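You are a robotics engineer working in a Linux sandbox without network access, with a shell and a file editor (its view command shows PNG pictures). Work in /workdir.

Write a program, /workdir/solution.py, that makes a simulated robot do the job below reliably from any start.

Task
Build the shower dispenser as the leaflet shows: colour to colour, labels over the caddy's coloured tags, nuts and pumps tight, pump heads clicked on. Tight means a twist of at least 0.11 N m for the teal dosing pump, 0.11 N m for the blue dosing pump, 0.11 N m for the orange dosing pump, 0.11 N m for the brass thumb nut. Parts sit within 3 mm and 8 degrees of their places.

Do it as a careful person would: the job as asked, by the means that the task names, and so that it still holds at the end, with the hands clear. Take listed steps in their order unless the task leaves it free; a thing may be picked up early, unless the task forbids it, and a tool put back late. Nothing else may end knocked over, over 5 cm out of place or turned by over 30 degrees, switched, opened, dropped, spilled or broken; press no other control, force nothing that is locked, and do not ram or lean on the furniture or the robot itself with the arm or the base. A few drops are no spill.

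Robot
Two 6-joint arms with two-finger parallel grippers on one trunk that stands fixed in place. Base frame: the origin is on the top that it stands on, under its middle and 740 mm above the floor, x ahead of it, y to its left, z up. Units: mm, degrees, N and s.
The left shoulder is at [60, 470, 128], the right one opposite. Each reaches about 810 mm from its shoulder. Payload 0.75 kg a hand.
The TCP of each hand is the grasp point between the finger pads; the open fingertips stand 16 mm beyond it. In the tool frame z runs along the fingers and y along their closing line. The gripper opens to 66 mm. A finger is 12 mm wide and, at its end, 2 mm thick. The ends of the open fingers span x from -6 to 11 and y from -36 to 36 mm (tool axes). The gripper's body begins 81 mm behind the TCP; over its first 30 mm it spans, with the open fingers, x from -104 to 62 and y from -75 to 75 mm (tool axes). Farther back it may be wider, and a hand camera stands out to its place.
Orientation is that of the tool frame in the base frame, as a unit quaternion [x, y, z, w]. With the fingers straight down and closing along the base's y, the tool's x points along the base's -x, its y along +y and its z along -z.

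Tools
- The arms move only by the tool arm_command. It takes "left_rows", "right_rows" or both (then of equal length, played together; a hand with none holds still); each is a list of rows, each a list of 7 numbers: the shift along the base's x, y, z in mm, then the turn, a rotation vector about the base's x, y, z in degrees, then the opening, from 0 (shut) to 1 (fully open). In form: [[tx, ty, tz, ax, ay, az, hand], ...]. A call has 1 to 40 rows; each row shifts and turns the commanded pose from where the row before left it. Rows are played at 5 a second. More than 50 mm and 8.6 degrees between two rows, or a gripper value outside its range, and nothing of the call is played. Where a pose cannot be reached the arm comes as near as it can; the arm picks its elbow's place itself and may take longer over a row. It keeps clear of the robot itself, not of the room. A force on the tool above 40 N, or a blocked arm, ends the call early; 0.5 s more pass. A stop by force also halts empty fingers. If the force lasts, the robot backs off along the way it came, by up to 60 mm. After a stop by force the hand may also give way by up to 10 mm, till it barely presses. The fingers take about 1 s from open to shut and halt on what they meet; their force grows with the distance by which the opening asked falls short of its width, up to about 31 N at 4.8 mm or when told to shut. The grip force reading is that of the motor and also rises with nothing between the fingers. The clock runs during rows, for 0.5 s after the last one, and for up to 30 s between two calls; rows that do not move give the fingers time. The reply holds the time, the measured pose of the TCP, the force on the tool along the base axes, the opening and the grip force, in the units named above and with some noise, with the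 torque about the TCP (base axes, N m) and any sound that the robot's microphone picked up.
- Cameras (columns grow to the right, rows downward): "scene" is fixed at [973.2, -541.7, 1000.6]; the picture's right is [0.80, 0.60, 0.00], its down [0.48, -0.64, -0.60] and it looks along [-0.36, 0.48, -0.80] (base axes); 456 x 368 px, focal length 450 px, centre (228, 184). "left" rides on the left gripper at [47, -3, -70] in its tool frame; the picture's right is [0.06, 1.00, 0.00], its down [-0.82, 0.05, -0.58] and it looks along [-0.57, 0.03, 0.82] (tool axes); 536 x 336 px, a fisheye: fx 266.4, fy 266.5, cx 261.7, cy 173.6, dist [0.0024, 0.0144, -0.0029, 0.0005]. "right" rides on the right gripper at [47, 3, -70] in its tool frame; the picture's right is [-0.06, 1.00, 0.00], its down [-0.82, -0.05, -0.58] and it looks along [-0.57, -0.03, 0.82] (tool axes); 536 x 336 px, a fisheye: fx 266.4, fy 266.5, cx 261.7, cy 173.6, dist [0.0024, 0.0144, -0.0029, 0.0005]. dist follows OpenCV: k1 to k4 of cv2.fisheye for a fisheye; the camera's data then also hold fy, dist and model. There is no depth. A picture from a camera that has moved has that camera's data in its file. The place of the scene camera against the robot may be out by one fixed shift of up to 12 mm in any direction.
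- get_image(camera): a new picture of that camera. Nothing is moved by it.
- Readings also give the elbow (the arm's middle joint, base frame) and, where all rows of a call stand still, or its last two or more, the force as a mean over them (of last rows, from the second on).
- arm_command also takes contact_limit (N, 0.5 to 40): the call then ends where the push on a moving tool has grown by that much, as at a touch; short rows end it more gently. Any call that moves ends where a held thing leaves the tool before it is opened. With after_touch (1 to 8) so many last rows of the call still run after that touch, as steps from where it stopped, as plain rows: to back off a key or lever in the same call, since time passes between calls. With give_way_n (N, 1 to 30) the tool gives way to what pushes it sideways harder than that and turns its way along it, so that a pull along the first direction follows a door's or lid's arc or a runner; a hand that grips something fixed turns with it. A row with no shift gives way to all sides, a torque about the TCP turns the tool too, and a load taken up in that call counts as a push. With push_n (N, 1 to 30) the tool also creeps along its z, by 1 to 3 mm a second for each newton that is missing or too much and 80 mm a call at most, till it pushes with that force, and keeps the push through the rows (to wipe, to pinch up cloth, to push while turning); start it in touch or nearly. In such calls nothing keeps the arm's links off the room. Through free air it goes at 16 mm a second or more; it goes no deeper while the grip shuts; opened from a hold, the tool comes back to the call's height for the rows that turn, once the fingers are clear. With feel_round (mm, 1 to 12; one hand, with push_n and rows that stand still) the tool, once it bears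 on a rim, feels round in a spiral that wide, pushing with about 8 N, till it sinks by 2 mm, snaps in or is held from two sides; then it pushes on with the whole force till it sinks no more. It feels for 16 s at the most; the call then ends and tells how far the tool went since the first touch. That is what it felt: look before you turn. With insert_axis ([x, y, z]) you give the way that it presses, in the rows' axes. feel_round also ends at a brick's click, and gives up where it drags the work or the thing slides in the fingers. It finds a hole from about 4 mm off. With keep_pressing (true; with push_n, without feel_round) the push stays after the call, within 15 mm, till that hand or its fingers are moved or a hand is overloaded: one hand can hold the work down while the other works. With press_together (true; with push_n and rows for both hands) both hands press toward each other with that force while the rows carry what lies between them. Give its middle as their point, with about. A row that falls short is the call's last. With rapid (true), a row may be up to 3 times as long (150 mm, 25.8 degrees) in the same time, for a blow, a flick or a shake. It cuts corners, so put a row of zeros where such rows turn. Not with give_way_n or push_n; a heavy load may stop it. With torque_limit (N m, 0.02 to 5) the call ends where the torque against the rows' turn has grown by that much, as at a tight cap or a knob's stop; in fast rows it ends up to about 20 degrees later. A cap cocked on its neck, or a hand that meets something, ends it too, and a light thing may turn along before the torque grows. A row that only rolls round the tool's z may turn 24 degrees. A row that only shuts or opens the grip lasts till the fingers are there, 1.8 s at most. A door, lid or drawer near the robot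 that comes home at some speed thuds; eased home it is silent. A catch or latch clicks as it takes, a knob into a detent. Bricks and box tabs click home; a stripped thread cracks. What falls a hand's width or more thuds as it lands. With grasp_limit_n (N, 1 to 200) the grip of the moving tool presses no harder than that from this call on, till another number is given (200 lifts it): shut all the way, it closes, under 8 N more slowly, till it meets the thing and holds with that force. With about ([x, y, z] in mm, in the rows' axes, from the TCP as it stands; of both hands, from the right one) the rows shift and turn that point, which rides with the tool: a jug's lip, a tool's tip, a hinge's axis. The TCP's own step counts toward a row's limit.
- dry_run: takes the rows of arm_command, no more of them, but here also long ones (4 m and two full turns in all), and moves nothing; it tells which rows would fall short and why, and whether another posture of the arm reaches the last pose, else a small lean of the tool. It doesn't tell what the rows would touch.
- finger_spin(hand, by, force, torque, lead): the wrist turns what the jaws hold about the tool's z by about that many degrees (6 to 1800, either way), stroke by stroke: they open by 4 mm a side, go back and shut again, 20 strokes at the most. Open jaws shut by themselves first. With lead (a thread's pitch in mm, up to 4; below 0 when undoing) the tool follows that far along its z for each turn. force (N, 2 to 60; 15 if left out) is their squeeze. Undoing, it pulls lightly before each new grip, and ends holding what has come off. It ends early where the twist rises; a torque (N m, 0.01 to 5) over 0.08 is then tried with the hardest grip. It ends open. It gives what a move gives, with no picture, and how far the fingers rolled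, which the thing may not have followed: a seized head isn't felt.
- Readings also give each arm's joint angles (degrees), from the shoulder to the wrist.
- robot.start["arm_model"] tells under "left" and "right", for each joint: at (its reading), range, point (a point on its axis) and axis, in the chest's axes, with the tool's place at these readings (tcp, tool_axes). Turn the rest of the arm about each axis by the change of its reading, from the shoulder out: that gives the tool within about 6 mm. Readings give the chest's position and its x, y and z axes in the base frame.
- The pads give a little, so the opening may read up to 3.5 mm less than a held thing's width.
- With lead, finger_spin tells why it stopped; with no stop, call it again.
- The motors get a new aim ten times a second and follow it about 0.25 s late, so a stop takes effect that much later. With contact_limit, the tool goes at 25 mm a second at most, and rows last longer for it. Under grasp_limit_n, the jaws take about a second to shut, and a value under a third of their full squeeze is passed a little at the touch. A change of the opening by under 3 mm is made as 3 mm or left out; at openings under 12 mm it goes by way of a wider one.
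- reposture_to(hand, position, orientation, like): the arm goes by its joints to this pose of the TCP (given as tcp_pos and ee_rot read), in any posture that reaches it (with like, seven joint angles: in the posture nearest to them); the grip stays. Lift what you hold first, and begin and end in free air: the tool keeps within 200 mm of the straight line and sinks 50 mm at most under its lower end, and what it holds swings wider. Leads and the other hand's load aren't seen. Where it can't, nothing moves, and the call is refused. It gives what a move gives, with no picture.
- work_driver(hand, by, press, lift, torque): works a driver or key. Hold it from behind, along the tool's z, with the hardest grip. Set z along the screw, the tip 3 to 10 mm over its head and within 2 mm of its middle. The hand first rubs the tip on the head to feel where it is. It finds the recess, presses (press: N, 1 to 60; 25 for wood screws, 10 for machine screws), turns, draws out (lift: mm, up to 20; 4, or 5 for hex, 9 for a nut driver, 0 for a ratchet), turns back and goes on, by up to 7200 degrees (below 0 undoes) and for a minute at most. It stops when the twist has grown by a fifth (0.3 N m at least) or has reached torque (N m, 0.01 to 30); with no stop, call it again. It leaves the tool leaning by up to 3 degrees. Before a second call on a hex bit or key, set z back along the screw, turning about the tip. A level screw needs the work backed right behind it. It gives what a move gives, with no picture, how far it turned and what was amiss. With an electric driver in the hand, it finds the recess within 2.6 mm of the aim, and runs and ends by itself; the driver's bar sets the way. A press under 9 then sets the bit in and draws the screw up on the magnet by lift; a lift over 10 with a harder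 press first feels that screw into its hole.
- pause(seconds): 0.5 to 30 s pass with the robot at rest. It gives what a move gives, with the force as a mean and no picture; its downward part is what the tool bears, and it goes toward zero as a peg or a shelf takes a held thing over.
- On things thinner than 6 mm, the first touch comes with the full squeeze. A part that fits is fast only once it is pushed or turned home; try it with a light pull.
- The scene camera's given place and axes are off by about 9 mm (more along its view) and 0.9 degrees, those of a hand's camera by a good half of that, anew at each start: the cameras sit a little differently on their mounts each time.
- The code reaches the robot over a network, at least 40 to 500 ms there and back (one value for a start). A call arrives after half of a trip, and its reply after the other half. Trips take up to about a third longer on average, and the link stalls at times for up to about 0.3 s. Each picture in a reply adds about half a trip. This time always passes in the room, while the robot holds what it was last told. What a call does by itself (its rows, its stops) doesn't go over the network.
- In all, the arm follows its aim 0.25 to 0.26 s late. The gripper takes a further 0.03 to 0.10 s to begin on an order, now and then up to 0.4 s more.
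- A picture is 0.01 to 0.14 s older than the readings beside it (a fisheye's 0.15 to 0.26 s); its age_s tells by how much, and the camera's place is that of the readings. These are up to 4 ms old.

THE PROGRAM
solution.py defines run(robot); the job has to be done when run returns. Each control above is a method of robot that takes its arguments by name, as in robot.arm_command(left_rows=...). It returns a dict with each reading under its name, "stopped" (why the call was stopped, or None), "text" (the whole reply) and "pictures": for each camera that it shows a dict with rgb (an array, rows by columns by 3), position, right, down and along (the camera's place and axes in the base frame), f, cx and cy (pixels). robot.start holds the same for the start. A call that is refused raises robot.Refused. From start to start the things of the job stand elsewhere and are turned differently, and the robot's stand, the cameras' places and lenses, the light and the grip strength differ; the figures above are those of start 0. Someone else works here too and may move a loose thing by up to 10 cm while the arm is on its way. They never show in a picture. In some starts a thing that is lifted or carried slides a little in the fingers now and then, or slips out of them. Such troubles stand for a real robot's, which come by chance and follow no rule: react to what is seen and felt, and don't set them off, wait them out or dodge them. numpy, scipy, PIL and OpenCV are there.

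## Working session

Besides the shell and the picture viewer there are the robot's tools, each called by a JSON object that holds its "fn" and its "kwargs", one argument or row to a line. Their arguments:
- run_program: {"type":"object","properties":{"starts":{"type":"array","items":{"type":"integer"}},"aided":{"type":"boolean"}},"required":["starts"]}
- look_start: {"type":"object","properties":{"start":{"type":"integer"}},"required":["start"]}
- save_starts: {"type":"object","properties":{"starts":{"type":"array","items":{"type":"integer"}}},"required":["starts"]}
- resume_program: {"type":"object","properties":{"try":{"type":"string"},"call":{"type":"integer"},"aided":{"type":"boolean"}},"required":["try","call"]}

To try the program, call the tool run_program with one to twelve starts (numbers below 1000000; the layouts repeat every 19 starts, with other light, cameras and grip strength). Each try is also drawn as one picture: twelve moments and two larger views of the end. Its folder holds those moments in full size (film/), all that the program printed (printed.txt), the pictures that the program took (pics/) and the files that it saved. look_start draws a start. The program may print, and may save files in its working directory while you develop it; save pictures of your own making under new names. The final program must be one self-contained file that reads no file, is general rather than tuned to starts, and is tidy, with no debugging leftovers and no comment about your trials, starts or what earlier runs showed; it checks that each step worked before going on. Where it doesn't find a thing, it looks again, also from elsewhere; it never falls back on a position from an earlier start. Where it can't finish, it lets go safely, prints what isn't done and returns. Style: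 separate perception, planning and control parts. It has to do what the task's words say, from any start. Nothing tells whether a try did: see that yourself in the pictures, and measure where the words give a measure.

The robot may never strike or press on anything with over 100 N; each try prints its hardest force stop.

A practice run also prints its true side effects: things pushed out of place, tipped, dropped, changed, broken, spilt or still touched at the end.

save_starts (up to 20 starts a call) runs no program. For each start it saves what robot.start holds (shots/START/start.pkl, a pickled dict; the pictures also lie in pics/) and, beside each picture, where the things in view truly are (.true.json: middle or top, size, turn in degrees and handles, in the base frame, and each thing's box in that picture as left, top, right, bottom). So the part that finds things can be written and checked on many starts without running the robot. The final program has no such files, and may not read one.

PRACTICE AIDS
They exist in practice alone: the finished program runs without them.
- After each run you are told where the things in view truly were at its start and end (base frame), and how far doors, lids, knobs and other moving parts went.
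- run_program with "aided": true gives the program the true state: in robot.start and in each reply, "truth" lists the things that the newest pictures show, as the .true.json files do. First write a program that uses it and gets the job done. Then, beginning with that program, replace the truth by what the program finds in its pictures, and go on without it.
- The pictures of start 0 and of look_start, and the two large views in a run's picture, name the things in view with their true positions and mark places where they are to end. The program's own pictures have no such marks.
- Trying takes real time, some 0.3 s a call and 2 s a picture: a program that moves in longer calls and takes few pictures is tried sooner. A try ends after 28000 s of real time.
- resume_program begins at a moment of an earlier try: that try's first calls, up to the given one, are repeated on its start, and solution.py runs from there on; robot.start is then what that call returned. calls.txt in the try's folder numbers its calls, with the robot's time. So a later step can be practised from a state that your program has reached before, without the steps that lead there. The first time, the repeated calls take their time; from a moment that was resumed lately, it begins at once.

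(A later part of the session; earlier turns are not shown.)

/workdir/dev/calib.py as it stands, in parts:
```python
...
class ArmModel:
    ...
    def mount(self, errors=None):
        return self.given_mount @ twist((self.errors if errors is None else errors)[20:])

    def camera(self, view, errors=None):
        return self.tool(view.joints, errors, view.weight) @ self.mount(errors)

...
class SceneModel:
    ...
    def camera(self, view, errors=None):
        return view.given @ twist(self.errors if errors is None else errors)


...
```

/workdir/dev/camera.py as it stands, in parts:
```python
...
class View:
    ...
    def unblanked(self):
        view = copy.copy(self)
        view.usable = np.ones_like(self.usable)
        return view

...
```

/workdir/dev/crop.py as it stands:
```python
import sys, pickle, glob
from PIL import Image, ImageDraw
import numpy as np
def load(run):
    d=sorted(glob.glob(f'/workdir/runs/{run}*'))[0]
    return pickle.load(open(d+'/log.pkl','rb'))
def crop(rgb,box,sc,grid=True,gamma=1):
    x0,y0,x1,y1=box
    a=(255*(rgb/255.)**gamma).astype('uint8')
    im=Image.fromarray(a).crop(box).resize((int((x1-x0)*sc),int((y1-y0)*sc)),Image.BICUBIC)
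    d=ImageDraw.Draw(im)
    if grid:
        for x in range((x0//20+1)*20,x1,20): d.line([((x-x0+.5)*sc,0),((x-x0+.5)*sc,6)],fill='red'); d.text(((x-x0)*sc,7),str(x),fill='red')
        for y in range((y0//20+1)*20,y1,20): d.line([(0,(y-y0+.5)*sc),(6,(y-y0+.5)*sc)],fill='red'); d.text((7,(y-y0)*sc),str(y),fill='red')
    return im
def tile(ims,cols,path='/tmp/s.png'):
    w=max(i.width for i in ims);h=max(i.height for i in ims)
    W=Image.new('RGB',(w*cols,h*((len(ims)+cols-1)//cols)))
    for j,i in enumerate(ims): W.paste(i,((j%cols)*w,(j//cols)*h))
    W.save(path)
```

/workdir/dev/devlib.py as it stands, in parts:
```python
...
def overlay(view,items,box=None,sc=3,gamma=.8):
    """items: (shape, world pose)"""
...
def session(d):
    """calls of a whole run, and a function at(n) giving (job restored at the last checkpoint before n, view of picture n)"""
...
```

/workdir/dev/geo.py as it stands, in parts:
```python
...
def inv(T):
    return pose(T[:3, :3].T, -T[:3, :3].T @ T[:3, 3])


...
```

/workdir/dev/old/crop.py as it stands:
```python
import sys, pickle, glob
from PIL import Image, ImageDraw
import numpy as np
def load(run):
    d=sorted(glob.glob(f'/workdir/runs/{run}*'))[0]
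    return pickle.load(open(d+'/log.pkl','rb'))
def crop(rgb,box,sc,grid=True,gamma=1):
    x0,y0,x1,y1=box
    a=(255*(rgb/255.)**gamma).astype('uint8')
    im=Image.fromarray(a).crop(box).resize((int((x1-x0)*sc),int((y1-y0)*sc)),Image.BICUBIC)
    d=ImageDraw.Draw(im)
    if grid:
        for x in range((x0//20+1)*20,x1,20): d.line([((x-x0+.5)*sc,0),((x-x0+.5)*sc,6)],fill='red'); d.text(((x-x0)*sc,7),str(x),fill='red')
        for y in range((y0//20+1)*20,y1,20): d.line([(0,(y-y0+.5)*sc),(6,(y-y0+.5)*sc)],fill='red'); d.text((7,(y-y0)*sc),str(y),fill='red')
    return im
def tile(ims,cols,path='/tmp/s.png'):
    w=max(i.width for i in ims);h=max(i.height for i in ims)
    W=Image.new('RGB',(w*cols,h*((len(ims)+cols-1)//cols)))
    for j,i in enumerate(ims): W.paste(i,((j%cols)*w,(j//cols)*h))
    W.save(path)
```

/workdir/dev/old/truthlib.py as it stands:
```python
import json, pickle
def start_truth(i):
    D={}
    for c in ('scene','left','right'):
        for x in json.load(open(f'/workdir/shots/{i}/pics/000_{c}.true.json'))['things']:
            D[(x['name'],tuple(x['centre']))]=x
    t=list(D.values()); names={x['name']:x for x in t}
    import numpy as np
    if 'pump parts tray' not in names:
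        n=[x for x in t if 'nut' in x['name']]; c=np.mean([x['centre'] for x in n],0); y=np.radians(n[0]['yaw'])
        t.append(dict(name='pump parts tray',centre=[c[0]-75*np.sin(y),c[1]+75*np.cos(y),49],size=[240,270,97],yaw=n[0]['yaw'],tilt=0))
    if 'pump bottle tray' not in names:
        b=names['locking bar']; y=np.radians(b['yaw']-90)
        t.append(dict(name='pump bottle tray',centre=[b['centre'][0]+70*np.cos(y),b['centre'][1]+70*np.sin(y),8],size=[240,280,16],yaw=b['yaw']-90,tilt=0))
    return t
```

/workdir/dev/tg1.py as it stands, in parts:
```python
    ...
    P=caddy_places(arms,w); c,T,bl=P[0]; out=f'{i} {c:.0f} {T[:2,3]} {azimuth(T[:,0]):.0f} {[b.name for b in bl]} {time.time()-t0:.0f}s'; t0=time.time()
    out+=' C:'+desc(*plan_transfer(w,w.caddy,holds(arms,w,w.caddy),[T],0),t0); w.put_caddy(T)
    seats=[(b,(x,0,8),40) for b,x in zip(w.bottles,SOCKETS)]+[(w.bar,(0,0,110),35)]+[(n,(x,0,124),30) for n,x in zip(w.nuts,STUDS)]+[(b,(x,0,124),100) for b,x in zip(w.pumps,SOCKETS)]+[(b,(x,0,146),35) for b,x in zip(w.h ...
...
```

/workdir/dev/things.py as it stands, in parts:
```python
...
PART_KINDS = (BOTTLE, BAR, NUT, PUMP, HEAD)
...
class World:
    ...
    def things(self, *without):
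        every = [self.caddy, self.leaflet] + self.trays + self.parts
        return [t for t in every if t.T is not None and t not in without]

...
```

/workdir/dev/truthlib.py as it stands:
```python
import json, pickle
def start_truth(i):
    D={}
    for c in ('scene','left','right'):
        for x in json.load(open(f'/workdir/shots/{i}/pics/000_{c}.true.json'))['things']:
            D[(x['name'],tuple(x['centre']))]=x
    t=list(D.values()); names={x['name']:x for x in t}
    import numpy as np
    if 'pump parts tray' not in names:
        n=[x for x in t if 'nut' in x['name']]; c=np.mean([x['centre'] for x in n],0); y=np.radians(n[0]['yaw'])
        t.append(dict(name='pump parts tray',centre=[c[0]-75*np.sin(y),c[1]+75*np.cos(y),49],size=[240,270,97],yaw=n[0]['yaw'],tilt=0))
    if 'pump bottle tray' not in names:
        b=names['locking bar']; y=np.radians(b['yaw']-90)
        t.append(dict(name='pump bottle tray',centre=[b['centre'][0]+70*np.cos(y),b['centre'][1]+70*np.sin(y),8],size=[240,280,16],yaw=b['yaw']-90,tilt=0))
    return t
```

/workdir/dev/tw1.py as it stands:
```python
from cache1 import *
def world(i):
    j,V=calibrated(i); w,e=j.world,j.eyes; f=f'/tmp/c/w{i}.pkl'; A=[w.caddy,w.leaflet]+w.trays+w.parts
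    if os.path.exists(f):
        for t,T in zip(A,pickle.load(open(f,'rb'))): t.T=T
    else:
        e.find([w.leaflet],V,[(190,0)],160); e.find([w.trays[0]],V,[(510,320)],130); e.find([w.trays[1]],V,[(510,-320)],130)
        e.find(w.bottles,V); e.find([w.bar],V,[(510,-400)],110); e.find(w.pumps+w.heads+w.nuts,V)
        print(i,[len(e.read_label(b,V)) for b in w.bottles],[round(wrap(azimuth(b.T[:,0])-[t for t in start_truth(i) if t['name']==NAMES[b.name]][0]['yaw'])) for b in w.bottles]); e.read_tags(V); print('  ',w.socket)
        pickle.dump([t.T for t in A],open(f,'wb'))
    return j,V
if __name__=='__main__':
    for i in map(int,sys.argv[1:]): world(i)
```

```bash
cd /workdir/dev; sed -i 's/holds(arms,w,w.caddy)/holds(arms,w,w.caddy,0)/' tg1.py; export OMP_NUM_THREADS=1 OPENBLAS_NUM_THREADS=1; (python tg1.py 0 1 2 3 4 5 6 7 8 9 > /tmp/g1.txt 2>&1 &); time python tg1.py 10 11 12 13 14 15 16 17 18 > /tmp/g2.txt 2>&1; sleep 20; cat /tmp/g1.txt /tmp/g2.txt
```

```text
0 -1 [346.  32.] 90 [] 4s C:l3/-20 r2/20 r2/20 r5/30 | r11/20 | l9/30 l3/0 | l20/60 l62/70*w9>NONE[14] NONE>l34/-110[300,351] | NONE>l10/0[500,180] l9/30 l3/0
1 5 [338. -24.] 82 [] 4s C:r7/-20 r1/10 r0/0 r2/20 | r9/0 | l12/40 l3/0 | l32/-60>l39/-60(6s)[350,531] l21/40 NONE>l45/-100*[304,368] | NONE>l13/0[500,135] l5/20 NONE>l9/20[500,495]
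2 22 [362.  24.] 98 [] 3s C:r3/-20 r1/10 r2/20 r5/30 | r11/20 | l12/40 l3/0 | NONE>l28/-110[600,504] l62/90w9>l26/100[496,127] NONE>l82/-100*w4n(5s)[300,441] | NONE>l12/0[500,135] NONE>l9/0[500,495] NONE>l10/20[450,495]
3 -3 [346.  40.] 82 [] 4s C:r3/-20 r1/10 r2/20 r7/40 | r13/-20 | l9/30 l3/0 | l31/-60>l28/70[354,532] l51/60*w9>l42/-70*n[296,442] l43/-70*>l38/70*[300,351] | NONE>l9/0[500,135] l3/10 l3/0
4 -4 [338.  40.] 90 [] 4s C:r6/-20 r1/10 r2/20 r5/30 | r11/20 | l21/-20* l3/0 | l20/60 l23/50n NONE>l36/-110n[496,127] | NONE>l9/0[500,135] NONE>NONE[0] l3/0
5 10 [362.  32.] 90 [] 4s C:l12/-20 r2/20 r2/20 r8/30 | r13/-20 | l9/30 l3/0 | l15/60 NONE>l62/110*w4(5s)[304,458] l42/70w9>l63/80w4n[500,126] | NONE>l11/0[500,135] l8/30 l14/30n
6 9 [330. -48.] 90 [] 4s C:r3/-20 r0/0 r0/0 r1/10 | r8/0 | l30/40 l3/0 | NONE>l51/100w13n[450,9] l58/-70w9>l25/-70[496,503] l41/-70>l32/100[509,135] | NONE>l15/20[450,0] NONE>l13/10[500,135] l9/-10n
7 29 [378. -32.] 98 [] 3s C:l3/-20 r2/20 r1/10 r2/20 | r10/10 | NONE>l32/30[500,0] l3/0 | l24/60 l57/70w9n>l62/-100w4[304,413] l29/60 | NONE>l36/20[500,0] l11/20 NONE>l7/0[550,495]
8 2 [338.  32.] 98 [] 4s C:r3/-20 r2/20 r2/20 r5/30 | r11/20 | l10/30 l3/0 | NONE>NONE[0] l17/60 l23/50n | NONE>l11/0[450,90] l19/40 l3/0
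10 6 [346. -24.] 90 [] 4s C:r15/-20 r1/10 r1/10 r2/20 | r9/0 | l13/40 l3/0 | l27/60* l31/60>l38/-60(7s)[496,127] l70/70w9>l53/80w13[496,127] | NONE>l15/0[500,135] NONE>l10/0[500,495] l14/30
11 7 [354.  24.] 90 [] 4s C:r3/-20 r1/10 r2/20 r6/30 | r13/20 | l9/30 l3/0 | NONE>NONE[0] NONE>l38/-130[600,504] l18/60 | NONE>l12/0[500,135] l31/30n>l25/30n[500,495] l9/0n
12 5 [346. -32.] 90 [] 3s C:r3/-20 r1/10 r0/0 r2/20 | r8/0 | l15/40 l13/0* | l19/60 l22/30 l40/-60*>l39/70*(5s)[304,368] | NONE>l17/0[300,315] l5/20 l8/0
13 4 [354.  32.] 82 [] 4s C:r3/-20 r1/10 r2/20 r10/-30 | r13/-20 | l8/30 l3/0 | l15/60 NONE>l34/-130[600,504] l27/-60 | NONE>l11/0[300,270] l3/10 l3/0
14 18 [338. -40.] 90 ['orange pump'] 4s C:r2/-10 r2/10 r0/0 r2/20 | r8/0 | l20/40 l3/0 | NONE>l36/110n[450,54] NONE>l59/-80*w4[300,306] NONE>l52/-110w13[304,368] | NONE>l14/10[450,45] NONE>l10/0[500,135] l11/0
15 2 [354.  32.] 90 [] 4s C:r3/-20 r1/10 r2/20 r6/30 | r11/20 | l9/30 l3/0 | l15/60 l27/50* NONE>l33/-120[600,504] | NONE>l11/0[500,135] NONE>l8/0[500,135] l3/0
16 10 [354. -32.] 90 [] 4s C:r3/-10 r1/10 r0/0 r2/20 | r9/0 | NONE>NONE[85] l3/0 | l43/70w9>l59/70w9[604,548] l53/70w9>l32/70[496,127] l26/40n | NONE>l15/0[500,135] NONE>l10/0[500,495] NONE>l12/30[450,495]
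17 5 [362.  32.] 98 [] 4s C:r3/-20 r1/10 r2/20 r7/30 | r11/20 | l11/30 l3/0 | l59/70w9>l36/100[304,323] l19/60 l59/70w9>l37/-100[550,126] | NONE>l12/0[500,135] l3/10 l10/10
18 10 [346.  40.] 90 ['orange pump'] 4s C:r3/-20 r1/10 r2/20 r7/30 | r13/20 | l9/30 l4/10 | l22/60* l30/-50 l56/-80w9n>l31/-100[300,306] | NONE>l10/0[500,135] NONE>NONE[0] l3/0
real	2m47.226s
user	2m45.881s
sys	0m0.187s
```

{"fn": "run_program", "kwargs": {
  "starts": [1,2,3,6],
  "aided": true
}}

```text
start 1: the program ran to its end; ended at 3003 s after 1303 calls; force stops 1, the hardest at 47 N; side effects: none; picture: runs/025_start1/film.png
truly, at the start (base frame, mm): dispenser caddy middle [488.0, 8.0, 64.0], turned 77.0 degrees; teal pump bottle middle [591.0, -323.0, 65.0], turned 73.0 degrees; blue pump bottle middle [513.0, -299.0, 65.0], turned 73.0 degrees; orange pump bottle middle [434.0, -275.0, 65.0], turned 73.0 degrees; locking bar middle [489.0, -418.0, 19.0], turned 163.0 degrees; teal dosing pump middle [311.0, 346.0, 15.0], turned 96.0 degrees; teal pump head middle [515.0, 254.0, 13.0], turned 90.0 degrees; blue dosing pump middle [339.0, 365.0, 15.0], turned -83.0 degrees; blue pump head middle [520.0, 336.0, 13.0], turned -31.0 degrees; orange dosing pump middle [352.0, 194.0, 15.0], turned -20.0 degrees; orange pump head middle [485.0, 421.0, 13.0], turned 150.0 degrees; brass thumb nut middle [585.0, 280.0, 12.0], turned 90.0 degrees; brass thumb nut middle [585.0, 360.0, 12.0], turned 90.0 degrees; dispenser leaflet middle [160.0, 3.0, 133.0], turned 91.0 degrees; pump parts tray middle [510.0, 320.0, 49.0], turned 90.0 degrees; pump bottle tray middle [509.0, -351.0, 8.0], turned 73.0 degrees
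truly, at the end (base frame, mm): dispenser caddy middle [320.0, -11.0, 64.0], turned 81.0 degrees; teal pump bottle middle [310.0, -76.0, 70.0], turned 80.0 degrees; blue pump bottle middle [320.0, -11.0, 70.0], turned 81.0 degrees; orange pump bottle middle [330.0, 54.0, 70.0], turned 80.0 degrees; locking bar middle [320.0, -11.0, 113.0], turned -99.0 degrees; teal dosing pump middle [310.0, -76.0, 93.0], turned -39.0 degrees; teal pump head middle [320.0, -78.0, 156.0], turned 81.0 degrees; blue dosing pump middle [320.0, -11.0, 93.0], turned 70.0 degrees; blue pump head middle [335.0, -14.0, 147.0], turned 81.0 degrees; orange dosing pump middle [330.0, 54.0, 93.0], turned 72.0 degrees; orange pump head middle [340.0, 53.0, 156.0], turned 82.0 degrees; brass thumb nut middle [302.0, -128.0, 124.0], turned -73.0 degrees; brass thumb nut middle [338.0, 106.0, 124.0], turned 163.0 degrees; pump parts tray middle [507.0, 329.0, 49.0], turned 90.0 degrees; pump bottle tray middle [509.0, -351.0, 8.0], turned 73.0 degrees
Setback: the teal bottle does not go on.
Setback: the teal bottle does not go on.
Setback: the teal bottle does not go on.
Setback: the teal bottle does not go on.
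Setback: the fingers missed the teal pump.
Setback: the blue pump head is not on the caddy.
Setback: the blue pump head cannot be found.
Setback: the blue pump head cannot be found.
Setback: the blue pump head cannot be found.
Setback: the blue pump head cannot be found.
Setback: the blue pump head cannot be found.
^^^^^^^^^^^^^^^^^^^^^^^^^
  File "solution.py", line 2436, in persist
    raise failure
  File "solution.py", line 2415, in persist
    action()
    ~~~~~~^^
  File "solution.py", line 2372, in fit
    self.relocate(part)
    ~~~~~~~~~~~~~^^^^^^
  File "solution.py", line 1946, in relocate
    raise Setback(f"the {part.name} cannot be found")
<run_path>.Setback: the blue pump head cannot be found

Not done: blue pump head.

start 2: the program ran to its end; ended at 1704 s after 860 calls; force stops 0; side effects: none; picture: runs/025_start2/film.png
truly, at the start (base frame, mm): dispenser caddy middle [490.0, -34.0, 64.0], turned 84.0 degrees; teal pump bottle middle [591.0, -297.0, 65.0], turned 84.0 degrees; blue pump bottle middle [502.0, -294.0, 65.0], turned 101.0 degrees; orange pump bottle middle [428.0, -280.0, 65.0], turned 84.0 degrees; locking bar middle [509.0, -409.0, 19.0], turned 174.0 degrees; teal dosing pump middle [641.0, 376.0, 16.0], turned 66.0 degrees; teal pump head middle [505.0, 252.0, 13.0], turned 85.0 degrees; blue dosing pump middle [496.0, 158.0, 15.0], turned -89.0 degrees; blue pump head middle [510.0, 317.0, 13.0], turned 85.0 degrees; orange dosing pump middle [376.0, 305.0, 19.0], turned -168.0 degrees; orange pump head middle [480.0, 415.0, 13.0], turned 165.0 degrees; brass thumb nut middle [576.0, 272.0, 12.0], turned 85.0 degrees; brass thumb nut middle [583.0, 351.0, 12.0], turned 85.0 degrees; pump parts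 tray middle [505.0, 318.0, 49.0], turned 85.0 degrees; dispenser leaflet middle [218.0, 31.0, 133.0], turned 96.0 degrees; pump bottle tray middle [516.0, -340.0, 8.0], turned 84.0 degrees
truly, at the end (base frame, mm): dispenser caddy middle [353.0, -32.0, 64.0], turned 92.0 degrees; teal pump bottle middle [355.0, -98.0, 70.0], turned 92.0 degrees; blue pump bottle middle [353.0, -32.0, 70.0], turned 91.0 degrees; orange pump bottle middle [351.0, 34.0, 70.0], turned 90.0 degrees; locking bar middle [354.0, -33.0, 113.0], turned 92.0 degrees; teal dosing pump middle [355.0, -98.0, 93.0], turned 12.0 degrees; teal pump head middle [365.0, -98.0, 156.0], turned 92.0 degrees; blue dosing pump middle [353.0, -32.0, 93.0], turned -90.0 degrees; blue pump head middle [363.0, -32.0, 156.0], turned 91.0 degrees; orange dosing pump middle [351.0, 34.0, 93.0], turned 59.0 degrees; orange pump head middle [361.0, 35.0, 156.0], turned 91.0 degrees; brass thumb nut middle [350.0, 86.0, 124.0], turned 169.0 degrees; brass thumb nut middle [356.0, -150.0, 124.0], turned -170.0 degrees; pump parts tray middle [505.0, 318.0, 49.0], turned 85.0 degrees; pump bottle tray middle [516.0, -340.0, 8.0], turned 84.0 degrees
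Setback: the fingers missed the first nut.
The dispenser is built.

start 3: the program ran to its end; ended at 1101 s after 496 calls; force stops 0; side effects: none; picture: runs/025_start3/film.png
truly, at the start (base frame, mm): dispenser caddy middle [480.0, -17.0, 64.0], turned 90.0 degrees; teal pump bottle middle [590.0, -295.0, 65.0], turned 93.0 degrees; blue pump bottle middle [508.0, -300.0, 65.0], turned 93.0 degrees; orange pump bottle middle [426.0, -305.0, 65.0], turned 93.0 degrees; locking bar middle [527.0, -419.0, 19.0], turned -177.0 degrees; teal dosing pump middle [398.0, 454.0, 15.0], turned -8.0 degrees; teal pump head middle [515.0, 254.0, 13.0], turned 90.0 degrees; blue dosing pump middle [344.0, 399.0, 15.0], turned 7.0 degrees; blue pump head middle [535.0, 308.0, 13.0], turned -40.0 degrees; orange dosing pump middle [351.0, 336.0, 15.0], turned -35.0 degrees; orange pump head middle [517.0, 379.0, 13.0], turned 126.0 degrees; brass thumb nut middle [585.0, 280.0, 12.0], turned 90.0 degrees; brass thumb nut middle [585.0, 360.0, 12.0], turned 90.0 degrees; pump parts tray middle [510.0, 320.0, 49.0], turned 90.0 degrees; dispenser leaflet middle [181.0, 31.0, 133.0], turned 84.0 degrees; pump bottle tray middle [523.0, -349.0, 8.0], turned 93.0 degrees
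truly, at the end (base frame, mm): dispenser caddy middle [349.0, 49.0, 64.0], turned 82.0 degrees; teal pump bottle middle [340.0, -16.0, 70.0], turned 83.0 degrees; blue pump bottle middle [350.0, 50.0, 70.0], turned 82.0 degrees; orange pump bottle middle [358.0, 115.0, 70.0], turned 82.0 degrees; locking bar middle [349.0, 50.0, 113.0], turned -98.0 degrees; teal dosing pump middle [294.0, 530.0, 16.0], turned 180.0 degrees; teal pump head middle [515.0, 254.0, 13.0], turned 90.0 degrees; blue dosing pump middle [344.0, 399.0, 16.0], turned 74.0 degrees; blue pump head middle [535.0, 308.0, 13.0], turned -40.0 degrees; orange dosing pump middle [351.0, 336.0, 15.0], turned -42.0 degrees; orange pump head middle [517.0, 379.0, 13.0], turned 126.0 degrees; brass thumb nut middle [365.0, 166.0, 124.0], turned -165.0 degrees; brass thumb nut middle [334.0, -68.0, 124.0], turned -63.0 degrees; pump parts tray middle [510.0, 320.0, 49.0], turned 90.0 degrees; pump bottle tray middle [523.0, -349.0, 8.0], turned 93.0 degrees
Setback: the first nut is not where it was.
Setback: the caddy does not show past the hand.
Setback: the caddy does not show past the hand.
Setback: the caddy does not show past the hand.
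Setback: the caddy does not show past the hand.
Setback: the caddy does not show past the hand.
^
  File "solution.py", line 2219, in put_on
    target = self.enter(arm, local, gate, gate is not mount.gates[0])
  File "solution.py", line 2191, in enter
    self.sight_caddy(arm, local, gate)
    ~~~~~~~~~~~~~~~~^^^^^^^^^^^^^^^^^^
  File "solution.py", line 2173, in sight_caddy
    raise Setback("the caddy does not show past the hand")
<run_path>.Setback: the caddy does not show past the hand

Not done: teal pump, blue pump, orange pump, teal pump head, blue pump head, orange pump head.

start 6: the program ran to its end; ended at 1359 s after 530 calls; force stops 0; side effects: none; picture: runs/025_start6/film.png
truly, at the start (base frame, mm): dispenser caddy middle [462.0, -5.0, 64.0], turned 104.0 degrees; teal pump bottle middle [565.0, -292.0, 65.0], turned 107.0 degrees; blue pump bottle middle [499.0, -313.0, 65.0], turned 25.0 degrees; orange pump bottle middle [408.0, -339.0, 65.0], turned 107.0 degrees; locking bar middle [533.0, -427.0, 19.0], turned -163.0 degrees; teal dosing pump middle [332.0, 174.0, 15.0], turned 108.0 degrees; teal pump head middle [515.0, 254.0, 13.0], turned 90.0 degrees; blue dosing pump middle [499.0, 475.0, 15.0], turned -174.0 degrees; blue pump head middle [501.0, 314.0, 13.0], turned 143.0 degrees; orange dosing pump middle [459.0, 143.0, 15.0], turned 1.0 degrees; orange pump head middle [536.0, 411.0, 13.0], turned 90.0 degrees; brass thumb nut middle [585.0, 280.0, 12.0], turned 90.0 degrees; brass thumb nut middle [585.0, 360.0, 12.0], turned 90.0 degrees; dispenser leaflet middle [171.0, -22.0, 133.0], turned 87.0 degrees; pump parts tray middle [510.0, 320.0, 49.0], turned 90.0 degrees
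truly, at the end (base frame, mm): dispenser caddy middle [334.0, -38.0, 64.0], turned 92.0 degrees; teal pump bottle middle [336.0, -104.0, 70.0], turned 92.0 degrees; blue pump bottle middle [334.0, -38.0, 70.0], turned 92.0 degrees; orange pump bottle middle [332.0, 28.0, 70.0], turned 92.0 degrees; locking bar middle [333.0, -39.0, 113.0], turned -88.0 degrees; teal dosing pump middle [332.0, 174.0, 15.0], turned 108.0 degrees; teal pump head middle [515.0, 254.0, 13.0], turned 90.0 degrees; blue dosing pump middle [499.0, 475.0, 15.0], turned -174.0 degrees; blue pump head middle [501.0, 314.0, 13.0], turned 143.0 degrees; orange dosing pump middle [459.0, 143.0, 15.0], turned 1.0 degrees; orange pump head middle [536.0, 411.0, 13.0], turned 90.0 degrees; brass thumb nut middle [334.0, -147.0, 128.0], turned 105.0 degrees; brass thumb nut middle [330.0, 80.0, 124.0], turned -170.0 degrees; pump parts tray middle [510.0, 320.0, 49.0], turned 90.0 degrees; pump bottle tray middle [513.0, -360.0, 8.0], turned 107.0 degrees
Setback: something is in the way of the fingers at the caddy.
Setback: the left arm cannot reach along that line.
Setback: the first nut sits askew.
Setback: the first nut is not where it was.
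Setback: the first nut cannot be found.
Setback: the first nut cannot be found.
Setback: the first nut cannot be found.
^^^^^^^^^^^^^^^^^^^^^^^^^^^^^^
  File "solution.py", line 2436, in persist
    raise failure
  File "solution.py", line 2415, in persist
    action()
    ~~~~~~^^
  File "solution.py", line 2372, in fit
    self.relocate(part)
    ~~~~~~~~~~~~~^^^^^^
  File "solution.py", line 1946, in relocate
    raise Setback(f"the {part.name} cannot be found")
<run_path>.Setback: the first nut cannot be found

Not done: teal pump, blue pump, orange pump, teal pump head, blue pump head, orange pump head, first nut.
```

```bash
cd /workdir/runs; cut -c1-200 025_start1/log.txt | grep -v "stroke\|CHECKPOINT\|arrived\|gripped" | awk 'NR<=75'
```

```text
#45 surveyed []
#45 caddy to [338.0 -24.0] 82.00 [] 1.57
#47 seen caddy right True [0.1 -1.0 0.8 -0.4 -0.0 -0.1] 0.51
#51 drag [-150.3 -28.8 0.0 0.0 -0.0 5.3]
#52 drag [-15.5 8.0 0.0 0.0 -0.0 2.3]
#53 drag [-4.1 4.0 0.0 0.0 -0.0 0.6]
#54 drag [3.5 0.8 0.0 0.0 -0.0 -0.7]
#58 caddy at [-3.7 5.1 0.6 -0.1 0.1 0.4] 0.47
#61 tags {'teal': -66.7, 'blue': 0.0, 'orange': 66.7} 1
#61 plan teal bottle 157 0.74 inf (24 [-0.1 -0.2 -1.0]) None
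#64 seen teal bottle right True [-0.9 -0.3 -0.1 -0.5 0.1 -0.5] 0.52
#69 load True [-0.6 0.4 -5.9 -0.3 -2.7 1.0] (4.50 0.68 0.69) 22.60
#69 plan teal bottle 1 0.00 inf (24.10 [-0.1 -0.2 -1.0]) None
#73 lookout [-17.3 10.0 0.0] True [-0.1 -1.1 0.2 -0.0 -0.2 -0.1] 0.44
#77 settled 1 [-0.3 0.2 -1.0 -0.1 -0.1 0.5] || true [-65.5   0.   30. ] yaw 0 tilt 2 caddy [334.0, -17.0] 83.0
#79 below? 20.79 15.30 [1.5 -0.3] 14.80
#81 below? 19.16 15.30 [1.0 -1.2] 15.10
#86 lookout [-17.3 10.0 0.0] True [0.0 -0.0 0.0 -0.0 0.0 -0.0] 0.40
#89 settled 0 [-0.3 0.0 -0.9 0.0 0.2 0.1] || true [-65.1  -3.   32. ] yaw -1 tilt 3 caddy [334.0, -17.0] 83.0
#91 below? 19.94 15.30 [0.6 -0.4] 13.60
#93 below? 19.57 15.30 [-1.9 1.2] 15.90
#98 lookout [-17.3 10.0 0.0] True [-0.2 0.2 0.1 -0.0 0.0 0.0] 0.39
#106 settled 5 [-0.5 -0.2 0.5 0.1 0.1 -0.2] || true [-66.   -4.1  33. ] yaw 1 tilt 7 caddy [334.0, -17.0] 83.0
#108 below? 19.25 15.30 [0.9 1.1] 13.40
#110 below? 19.09 15.30 [-0.9 1.2] 12.70
#115 lookout [-17.3 10.0 0.0] True [0.1 -0.1 -0.0 0.0 -0.0 -0.0] 0.44
#122 settled 4 [-0.8 -0.0 0.2 0.4 0.3 -0.2] || true [-65.8  -6.1  33. ] yaw 3 tilt 9 caddy [334.0, -17.0] 83.0
#124 below? 19.02 15.30 [-0.5 0.7] 12.90
#126 below? 19.06 15.30 [-1.1 0.8] 15.50
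#128 SETBACK the teal bottle does not go on
#137 plan teal bottle 1 0.00 inf (24.10 [0.0 -0.2 -1.0]) None
#142 lookout [-17.3 10.0 0.0] True [0.6 -0.2 0.5 -0.1 -0.2 0.0] 0.40
#146 settled 1 [0.4 0.4 1.7 0.3 -0.1 0.1] || true [-64.5  -7.9  35. ] yaw 3 tilt 10 caddy [334.0, -17.0] 83.0
#148 below? 18.97 15.30 [0.3 0.7] 14.10
#150 below? 18.48 15.30 [-1.5 1.3] 13.50
#155 lookout [-17.3 10.0 0.0] True [0.1 -0.0 -0.2 0.0 0.0 -0.0] 0.42
#165 settled 7 [-0.5 0.6 0.7 0.1 0.3 0.4] || true [-64.5  -7.9  34. ] yaw 4 tilt 10 caddy [334.0, -17.0] 83.0
#167 below? 18.00 15.30 [-1.6 0.9] 13.60
#169 below? 17.84 15.30 [-2.5 1.2] 12.80
#174 lookout [-17.3 10.0 0.0] True [0.1 -0.0 0.2 0.0 -0.0 0.0] 0.41
#182 settled 5 [0.6 -0.5 -1.3 -0.1 0.1 0.2] || true [-65.4  -9.   33. ] yaw 3 tilt 10 caddy [334.0, -17.0] 83.0
#184 below? 17.96 15.30 [0.5 1.0] 11.20
#186 below? 17.82 15.30 [-1.1 1.4] 13.90
#191 lookout [-17.3 10.0 0.0] True [-0.0 0.0 -0.1 -0.0 -0.0 -0.0] 0.43
#195 settled 1 [-0.3 -0.2 -0.9 -0.1 0.3 -0.1] || true [-65.4  -9.   33. ] yaw 3 tilt 10 caddy [334.0, -17.0] 83.0
#197 below? 17.95 15.30 [0.1 1.3] 13.20
#199 below? 17.43 15.30 [-1.4 0.9] 14.00
#201 SETBACK the teal bottle does not go on
#209 plan teal bottle 1 0.00 inf (23.80 [0.0 -0.2 -1.0]) None
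#214 lookout [-17.3 10.0 0.0] True [0.5 -0.3 0.8 -0.1 -0.2 0.0] 0.41
#218 settled 1 [0.1 -0.5 -0.8 -0.1 -0.3 -0.1] || true [-66.4  -9.2  34. ] yaw 1 tilt 11 caddy [334.0, -17.0] 83.0
#220 below? 15.69 15.30 [0.4 0.9] 13.40
#222 below? 15.52 15.30 [-1.1 0.7] 12.80
#227 lookout [-17.3 10.0 0.0] True [0.1 0.1 -0.0 -0.0 -0.0 0.0] 0.41
#236 settled 6 [0.5 -0.3 -1.4 -0.0 -0.0 0.0] || true [-66.3 -10.2  35. ] yaw 0 tilt 11 caddy [334.0, -17.0] 83.0
#238 below? 15.77 15.30 [1.6 0.0] 13.60
#240 below? 15.53 15.30 [-0.1 0.4] 11.30
#245 lookout [-17.3 10.0 0.0] True [-0.0 0.0 -0.2 0.0 0.0 0.1] 0.41
#250 settled 2 [-0.5 0.3 -0.8 0.1 0.5 0.0] || true [-65.3 -10.   35. ] yaw 0 tilt 10 caddy [334.0, -17.0] 83.0
#252 below? 15.88 15.30 [-1.0 -0.3] 14.50
#254 below? 16.25 15.30 [-1.1 0.5] 14.80
#259 lookout [-17.3 10.0 0.0] True [-0.2 -0.2 -0.2 0.0 0.0 -0.1] 0.42
#266 settled 4 [0.3 -0.5 -0.5 -0.1 0.2 -0.3] || true [-65.1 -11.   35. ] yaw 0 tilt 11 caddy [334.0, -17.0] 83.0
#268 below? 16.06 15.30 [-0.8 0.2] 13.90
#270 below? 15.90 15.30 [-1.2 0.9] 15.20
#272 SETBACK the teal bottle does not go on
#281 plan teal bottle 1 0.00 inf (23.50 [0.0 -0.2 -1.0]) None
#286 lookout [-17.3 10.0 0.0] True [0.5 0.1 0.6 -0.0 -0.2 0.1] 0.40
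#292 settled 3 [0.7 -0.1 -2.0 -0.0 0.2 0.2] || true [-65. -12.  35.] yaw 0 tilt 11 caddy [334.0, -17.0] 83.0
#294 below? 15.94 15.30 [-1.7 -0.1] 12.40
#296 below? 15.95 15.30 [-1.1 0.1] 12.70
#301 lookout [-17.3 10.0 0.0] True [-0.0 -0.3 -0.1 0.1 0.0 -0.0] 0.40
#306 settled 2 [0.2 0.3 0.3 0.1 0.1 -0.1] || true [-65.1 -11.   36. ] yaw 0 tilt 11 caddy [334.0, -17.0] 83.0
#308 below? 16.24 15.30 [0.6 0.5] 14.80
#310 below? 17.13 15.30 [1.6 0.9] 14.10
```

```bash
cd /workdir/dev; cat > v1.py <<'E'
from devlib import *
import sys
def show(d,ns,sc=1,cols=3,over=True):
    C,at=session(d); ims=[]
    for n in ns:
        j,v=at(n); a=v.arm; it=[]
        if a is not None and a.load is not None and over: it=[(a.load.shape,v.camera@inv(a.model.mount())@a.grip)]
        if over: it+=[(t.shape,t.T) for t in j.world.things(a and a.load) if t is j.world.caddy or t.kind in PART_KINDS]
        im=overlay(v.unblanked(),it,None,sc); ImageDraw.Draw(im).text((3,3),str(n),fill='yellow'); ims.append(im)
    tile(ims,cols)
if __name__=='__main__': show(sys.argv[1],list(map(int,sys.argv[2:])),cols=2)
E
python v1.py 025_start1 69 73 79 214; sed -n 76,400p ../runs/025_start1/log.txt | grep -n "inspect teal bottle" | head -2; grep -A12 "^#34[0-9] SETBACK" ../runs/025_start1/log.txt | cut -c1-200
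```

```text
40:#424 inspect teal bottle 1 True [-66.2 -0.7 8.0] -0.03 0.52 || true [-65.5   0.    9. ] yaw 0 tilt 0 caddy [334.0, -17.0] 83.0
#340 SETBACK the teal bottle does not go on
#349 plan teal bottle 1 0.00 inf (23.50 [0.1 -0.2 -1.0]) None
#354 lookout [-17.3 10.0 0.0] True [0.6 -0.2 0.5 -0.0 -0.2 0.1] 0.37
#366 settled 9 [0.9 -0.1 -5.3 0.1 -0.1 0.1] || true [-65. -12.  31.] yaw 0 tilt 12 caddy [334.0, -17.0] 83.0
#368 below? 16.59 15.30 [-0.3 0.1] 12.30
#370 below? 16.17 15.30 [-1.2 0.7] 12.70
#375 lookout [-17.3 10.0 0.0] True [-0.2 -0.1 0.1 0.0 -0.0 0.0] 0.41
#379 settled 1 [-0.1 0.1 -1.8 0.0 0.1 0.1] || true [-65. -12.  34.] yaw 1 tilt 13 caddy [334.0, -17.0] 83.0
#381 below? 17.04 15.30 [0.3 -0.1] 14.00
#383 load True [4.6 -0.9 1.2 0.6 4.2 -0.8] (4.50 0.50 0.42) 22.00
#383 below? 16.49 15.30 [8.9 -0.5] 13.00
#388 lookout [-17.3 10.0 0.0] True [0.4 0.2 0.1 -0.1 0.0 0.1] 0.41
#398 settled 7 [-0.2 -0.8 -3.1 -0.2 0.1 -0.0] || true [-66.5  -8.2  32. ] yaw 0 tilt 8 caddy [334.0, -17.0] 83.0
```

View /tmp/s.png

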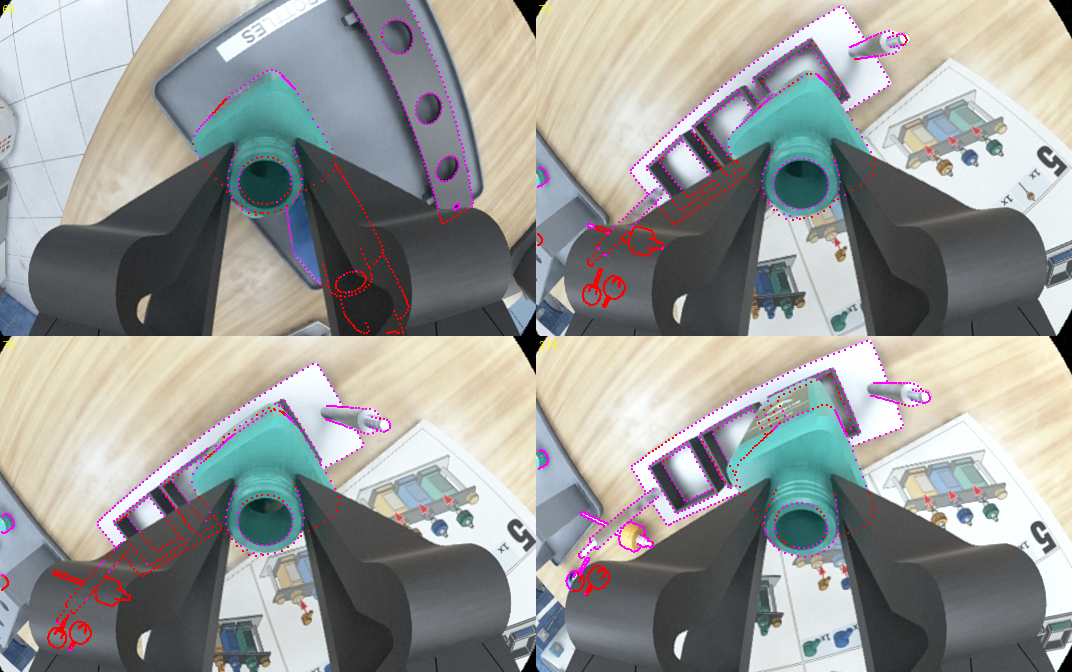

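```bash
cd /workdir/runs; F='grep -v "stroke\|CHECKPOINT\|arrived\|gripped\| seen \| lookout\| label\| end "'; sed -n '/^#424/,$p' 025_start1/log.txt | eval $F | sed 's/ caddy \[.*//' | cut -c1-170 | head -90
```

```text
#424 inspect teal bottle 1 True [-66.2 -0.7 8.0] -0.03 0.52 || true [-65.5   0.    9. ] yaw 0 tilt 0
#426 plan blue bottle 236 0.71 inf (24 [-0.0 -0.0 -1.0]) None
#433 plan blue bottle 1 0.57 inf (24.40 [-0.0 -0.0 -1.0]) None
#450 settled 9 [-0.8 -1.6 2.0 -0.2 0.1 0.2] || true [-1.1  0.9 35. ] yaw 0 tilt 0
#452 below? 12.91 15.30 [0.2 -0.1] 0.00
#454 below? 2.13 4 [0.1 -0.6] 5.60
#458 inspect blue bottle 1 True [1.0 0.8 8.3] -1.06 0.43 || true [0. 0. 9.] yaw -1 tilt 0
#460 plan orange bottle 293 2.03 inf (24 [0.3 0.1 -0.9]) None
#467 plan orange bottle 1 0.00 inf (24.40 [0.3 0.1 -0.9]) None
#474 settled 0 [-0.0 -0.2 -0.2 -0.1 0.1 0.2] || true [65.5 -0.  32. ] yaw 0 tilt 0
#476 below? 13.27 15.30 [0.8 0.4] 1.70
#478 below? 0.74 4 [0.1 0.4] 7.10
#483 inspect orange bottle 1 True [66.9 0.5 8.7] 0.24 0.47 || true [66.5  0.1  9. ] yaw 0 tilt 0
#486 plan locking bar 13 9.34 inf (44 [-0.0 0.0 -1.0]) None
#496 plan locking bar 1 10.85 inf (44.40 [0.0 0.0 -1.0]) None
#507 settled 4 [-0.1 -0.1 0.6 -0.2 -0.2 0.0] || true [  1.    0.1 137. ] yaw -180 tilt 0
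#509 below? 12.56 14.50 [-0.3 -0.4 -1.3 -0.3] 0.40
#511 load True [-4.0 0.1 -0.5 0.4 0.1 0.0] (4.50 0.50 0.58) 42.90
#511 below? 9.61 4 [0.5 3.8 -0.8 4.1] 6.80
#517 inspect locking bar 1 True [-1.3 -0.1 110.2] -0.12 0.47 || true [  0.   0. 110.] yaw -180 tilt 0
#517 plan first nut 78 12.12 inf (25.60 [0.3 0.6 -0.8]) None
#525 plan first nut 1 0.00 inf (26.40 [0.3 0.6 -0.8]) None
#534 settled 2 [0.4 -0.2 1.6 -0.3 0.4 0.2] || true [-117.9   -1.4  138. ] yaw -149 tilt 1
#536 below? 1.76 3.20 [1.0 0.4] -1.00
#540 inspect first nut 1 True [-119.7 0.3 121.4] -0.00 0.70 || true [-118.1   -0.4  122. ] yaw -144 tilt 0
#607 last 2187.28 0.36
#612 inspect first nut 1 True [-119.8 0.1 116.5] -0.00 0.71 || true [-117.2    0.7  116. ] yaw -155 tilt 0
#612 plan second nut 93 3.28 inf (25.60 [0.0 0.0 -1.0]) None
#620 plan second nut 1 0.00 inf (25.60 [0.0 0.0 -1.0]) None
#630 settled 3 [-0.6 -0.6 0.4 -0.0 -0.5 -0.1] || true [118.4  -1.5 134. ] yaw 97 tilt 1
#632 below? -0.01 3.20 [-1.3 -0.4] 7.90
#637 inspect second nut 1 True [118.9 0.1 122.2] -0.00 0.62 || true [118.2  -0.6 122. ] yaw 92 tilt 0
#695 last 2174.46 0.27
#700 inspect second nut 1 True [117.9 -0.3 116.6] -0.00 0.54 || true [117.8   0.4 116. ] yaw 82 tilt 0
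#700 plan teal pump 80 35.29 40.43 (32.40 [-0.8 -0.2 -0.5]) [495.5 127.2]
#716 SETBACK the fingers missed the teal pump
#727 relocate teal pump False 0.48 [303.9 312.2 16.3] [0.1 -1.0 0.1] || true [300.0, 344.0, 15.0] yaw -176.0 tilt 88
#727 plan blue pump 60 22.09 inf (32.40 [-0.8 0.2 -0.5]) None
#736 plan blue pump 1 9.92 inf (32.20 [-0.8 0.2 -0.5]) None
#745 settled 2 [-0.1 1.0 0.8 -0.3 -0.4 -0.1] || true [  1.    0.1 221.8] yaw -11 tilt 1
#747 below? 62.98 78.20 [-1.4 -2.8] 2.10
#749 settled 0 [0.6 -0.0 1.0 -0.1 0.0 0.2] || true [  1.1  -0.9 136.8] yaw -11 tilt 2
#751 below? 1.28 3.80 [0.5 -0.3] 7.80
#756 inspect blue pump 1 True [0.5 0.6 123.8] -0.00 0.33 || true [  0.    0.  122.8] yaw -11 tilt 0
#789 last 724.17 0.53
#794 inspect blue pump 1 True [-0.6 0.2 117.0] 0.00 0.61 || true [  0.    0.  116.8] yaw -12 tilt 0
#794 plan orange pump 9 inf 47.46 None [304.5 487.2]
#806 set down [0.4 0.4 -1.2 0.2 0.0 -0.0]
#809 lies [1.3 1.7 -0.5 -1.5 -0.9 -0.2] 0.53
#809 plan orange pump 153 18.07 inf (32.40 [-0.8 0.0 -0.6]) None
#818 load True [1.7 -0.3 -5.4 0.1 0.6 -0.0] (4.50 0.60 0.81) 29.90
#818 plan orange pump 1 12.83 inf (31.40 [-0.8 0.0 -0.7]) None
#826 settled 1 [-0.5 -0.0 -1.9 0.0 -0.2 0.1] || true [ 66.1   0.6 219.8] yaw -9 tilt 1
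#828 below? 56.15 78.20 [0.3 2.1] 2.50
#832 settled 2 [-0.3 0.2 -1.6 0.1 0.5 0.2] || true [ 65.9   1.6 134.8] yaw -8 tilt 1
#834 below? -0.35 3.80 [0.5 0.2] 4.20
#838 inspect orange pump 1 True [66.2 -0.2 122.8] 0.00 0.55 || true [ 66.1   0.6 122.8] yaw -7 tilt 0
#872 last 722.34 0.38
#877 inspect orange pump 1 True [66.3 -0.4 117.7] -0.00 0.43 || true [ 65.8   0.3 116.8] yaw -10 tilt 0
#877 plan teal pump 132 52.32 32.10 (9 [-0.9 0.0 -0.5]) [450.0 54.0]
#889 set down [0.5 -1.6 -1.2 -0.1 -0.0 -0.1]
#893 lies [0.1 -1.3 -1.6 0.5 0.0 0.1] 0.64
#893 plan teal pump 69 18.06 inf (32.40 [-0.8 0.0 -0.6]) None
#902 plan teal pump 1 11.70 inf (31.40 [-0.8 0.0 -0.6]) None
#909 settled 0 [0.1 -0.2 -0.8 -0.1 -0.2 0.2] || true [-67.6  -1.6 222.8] yaw -119 tilt 1
#911 below? 58.99 78.20 [-0.5 -1.2] 2.40
#914 settled 1 [0.5 -0.4 -1.0 0.3 -0.1 -0.2] || true [-66.6  -1.4 135.8] yaw -119 tilt 1
#916 below? -1.17 3.80 [-0.3 0.6] 3.80
#920 inspect teal pump 1 True [-65.8 0.3 122.2] 0.01 0.59 || true [-65.8  -0.3 122.8] yaw -119 tilt 0
#955 last 731.04 0.24
#960 inspect teal pump 1 True [-66.5 -0.3 116.4] -0.00 0.61 || true [-65.8  -0.3 116.8] yaw -120 tilt 0
#960 plan teal pump head 24 inf 10.88 None [500.0 135.0]
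#972 load True [-0.2 0.0 -4.1 -0.1 0.0 -2.3] (4.50 0.70 0.77) 21.80
#975 set down [0.4 -0.6 -0.4 0.1 -0.1 -0.6]
#979 lies [-0.5 -0.4 -0.7 -0.0 -0.0 -1.4] 0.56
#979 plan teal pump head 45 7.19 inf (23 [-0.1 -0.5 -0.9]) None
#990 plan teal pump head 1 0.76 inf (23.30 [-0.1 -0.5 -0.9]) None
#1000 settled 2 [0.1 -0.1 -1.9 -0.1 0.3 0.1] || true [-66.2  -0.2 161. ] yaw 0 tilt 3
#1006 inspect teal pump head 1 True [-64.2 3.1 158.5] -5.19 0.42 || true [-66.   -1.2 154. ] yaw 0 tilt 3
#1009 inspect teal pump head 2 True [-67.7 -0.3 153.4] 1.38 0.37 || true [-66.   -1.2 154. ] yaw 0 tilt 3
#1014 press right 0 7.00
#1021 pushed 18.00 [2.3 3.7 20.8] heard: snap [-0.9 0.3 -7.9 -0.6 0.3 -0.1]
#1026 inspect teal pump head 1 True [-67.3 0.4 147.9] 1.22 0.40 || true [-66.2  -0.2 147. ] yaw 0 tilt 0
#1026 plan blue pump head 47 5.01 inf (23 [-0.1 -0.3 -0.9]) None
#1035 plan blue pump head 1 0.00 inf (23.50 [-0.1 -0.4 -0.9]) None
#1045 settled 3 [0.5 0.1 1.8 -0.1 -0.2 0.1] || true [ -0.3  -0.9 165. ] yaw 0 tilt 5
#1051 inspect blue pump head 1 False [0.0 0.0 153.0] -0.00 0.08 || true [ -0.6  -5.  138. ] yaw 0 tilt 78
#1054 inspect blue pump head 2 False [0.0 0.0 153.0] -0.00 0.00 || true [ -0.6  -5.  138. ] yaw 0 tilt 78
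#1058 inspect blue pump head 3 False [0.0 0.0 153.0] 0.00 0.00 || true [ -0.6  -5.  138. ] yaw 0 tilt 78
#1058 measured False 0.22
```

```bash
cd /workdir/runs; sed -n '/^#700 plan/,/^#727 relocate/p;/^#1026 plan/,/^#1130/p' 025_start1/log.txt | sed 's/ caddy \[.*//' | cut -c1-170 | head -44; grep -n -i "stopped\|force" 025_start1/calls.txt | head -5; cd ../dev; cat > tc.py <<'E'
import pickle,sys
C=pickle.load(open(f'/workdir/runs/{sys.argv[1]}/calls.pkl','rb'))
a,b=int(sys.argv[2]),int(sys.argv[3]); word=sys.argv[4] if len(sys.argv)>4 else None
for n,(name,kw,r) in list(enumerate(C))[a:b+1]:
    s='left' if 'left_rows' in kw else 'right'
    t=[(t['centre'],t['yaw'],t['tilt']) for t in r.get('truth') or [] if word and word in t['name']]
    if name=='get_image': print(n,'pic',kw['camera'],t)
    else: print(n,s[0],len(kw.get(s+'_rows',[])),r.get(s+'_tcp_pos'),r.get(s+'_force'),r.get(s+'_gripper_width'),(r['stopped'] or '')[:90],[l for l in r['text'].splitlines() if l.startswith('heard')] or '',t)
E
python - <<'E'
import pickle
for s in (1,2,3,6):
  C=pickle.load(open(f'/workdir/runs/025_start{s}/calls.pkl','rb'))
  for n,(name,kw,r) in enumerate(C):
    h=[l for l in r.get('text','').splitlines() if l.startswith('heard')]
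    if r.get('stopped') and 'torque' not in r['stopped'] or h: print(s,n,(r.get('stopped') or '')[:150],h)
E
```

```text
#700 plan teal pump 80 35.29 40.43 (32.40 [-0.8 -0.2 -0.5]) [495.5 127.2]
#702 seen teal pump left True [0.4 -1.3 -0.8 2.1 0.4 0.5] 0.48
#704 arrived [-0.7 1.9 -0.3 0.1 0.1 0.1]
#715 gripped [-3.8 1.4 -1.7 -1.4 1.0 -0.1] 39.10 32.40
#716 SETBACK the fingers missed the teal pump
#727 relocate teal pump False 0.48 [303.9 312.2 16.3] [0.1 -1.0 0.1] || true [300.0, 344.0, 15.0] yaw -176.0 tilt 88
#1026 plan blue pump head 47 5.01 inf (23 [-0.1 -0.3 -0.9]) None
#1029 seen blue pump head left True [-2.5 9.1 -0.4 0.0 -0.1 -0.6] 0.51
#1031 arrived [1.9 0.8 0.2 -0.2 0.2 -0.1]
#1033 gripped [-1.0 -0.2 -0.5 -0.4 0.9 0.0] 22.00 23
#1035 plan blue pump head 1 0.00 inf (23.50 [-0.1 -0.4 -0.9]) None
#1039 lookout [-17.3 10.0 0.0] True [-1.0 -0.1 0.1 0.2 -0.1 0.1] 0.47
#1045 settled 3 [0.5 0.1 1.8 -0.1 -0.2 0.1] || true [ -0.3  -0.9 165. ] yaw 0 tilt 5
#1051 inspect blue pump head 1 False [0.0 0.0 153.0] -0.00 0.08 || true [ -0.6  -5.  138. ] yaw 0 tilt 78
#1054 inspect blue pump head 2 False [0.0 0.0 153.0] -0.00 0.00 || true [ -0.6  -5.  138. ] yaw 0 tilt 78
#1058 inspect blue pump head 3 False [0.0 0.0 153.0] 0.00 0.00 || true [ -0.6  -5.  138. ] yaw 0 tilt 78
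#1058 measured False 0.22
#1058 SETBACK the blue pump head is not on the caddy
#1067 relocate blue pump head False 0.29 [675.3 717.5 14.4] [-0.9 0.5 -0.0] || true [ -0.6  -5.  138. ] yaw 0 tilt 78
#1093 relocate blue pump head True 0.00 False False || true [ -0.6  -5.  138. ] yaw 0 tilt 78
#1093 SETBACK the blue pump head cannot be found
#1093 plan orange pump head 16 inf 9.36 None [500.0 495.0]
#1096 seen orange pump head left True [-2.5 8.5 -0.4 -0.1 -0.1 0.5] 0.67
#1098 arrived [-0.7 1.6 -2.5 -0.3 0.4 0.6]
#1101 gripped [0.3 -1.5 -0.8 0.2 -0.5 -0.3] 21.50 23
#1106 set down [-1.9 -1.5 -2.0 -0.0 0.3 -0.2]
#1109 lies [-1.6 -1.7 -0.8 0.0 -0.0 0.0] 0.57
#1109 plan orange pump head 48 2.20 inf (23 [-0.0 0.0 -1.0]) None
#1111 seen orange pump head left True [-0.3 -0.6 -0.4 -0.1 0.0 -0.1] 0.39
#1113 arrived [0.7 -0.6 -0.7 0.1 0.0 -0.1]
#1114 gripped [-0.2 -1.4 -2.1 -0.0 0.2 -0.3] 21.80 23
#1116 plan orange pump head 1 0.00 inf (23.30 [0.0 -0.0 -1.0]) None
#1120 lookout [-17.3 -10.0 0.0] True [-0.7 0.2 0.7 0.2 0.1 -0.1] 0.46
#1131 settled 8 [-0.6 0.9 1.9 -0.2 0.3 -0.1] || true [ 66.3   0.6 163. ] yaw 1 tilt 0
#1137 inspect orange pump head 1 False [66.7 0.0 153.0] -0.00 0.17 || true [ 65.4   0.4 155. ] yaw 1 tilt 2
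#1140 inspect orange pump head 2 True [63.8 2.1 152.6] -0.43 0.41 || true [ 65.4   0.4 155. ] yaw 1 tilt 2
#1143 press left 0 5.50
#1150 pushed 18.00 [0.1 1.2 18.4] heard: snap [-0.6 0.4 -7.7 0.5 0.5 0.0]
#1155 inspect orange pump head 1 True [67.2 0.5 147.2] 0.67 0.36 || true [ 66.3   0.6 147. ] yaw 1 tilt 0
#1155 CHECKPOINT orange pump head t 2607.90 cpu 136
#1181 relocate blue pump head True 0.00 False False || true [ -0.6  -5.  138. ] yaw 0 tilt 78
#1181 SETBACK the blue pump head cannot be found
#1215 relocate blue pump head True 0.00 False False || true [ -0.6  -5.  138. ] yaw 0 tilt 78
#1215 SETBACK the blue pump head cannot be found
1 715 stopped in row 1 (left hand): the force on the tool passed its limit at 47 N (the readings are from after the stop); the commanded pose is now the mea []
1 1021  ['heard: snap']
1 1150  ['heard: snap']
2 727  ['heard: snap']
2 778  ['heard: snap']
2 841  ['heard: snap']
```

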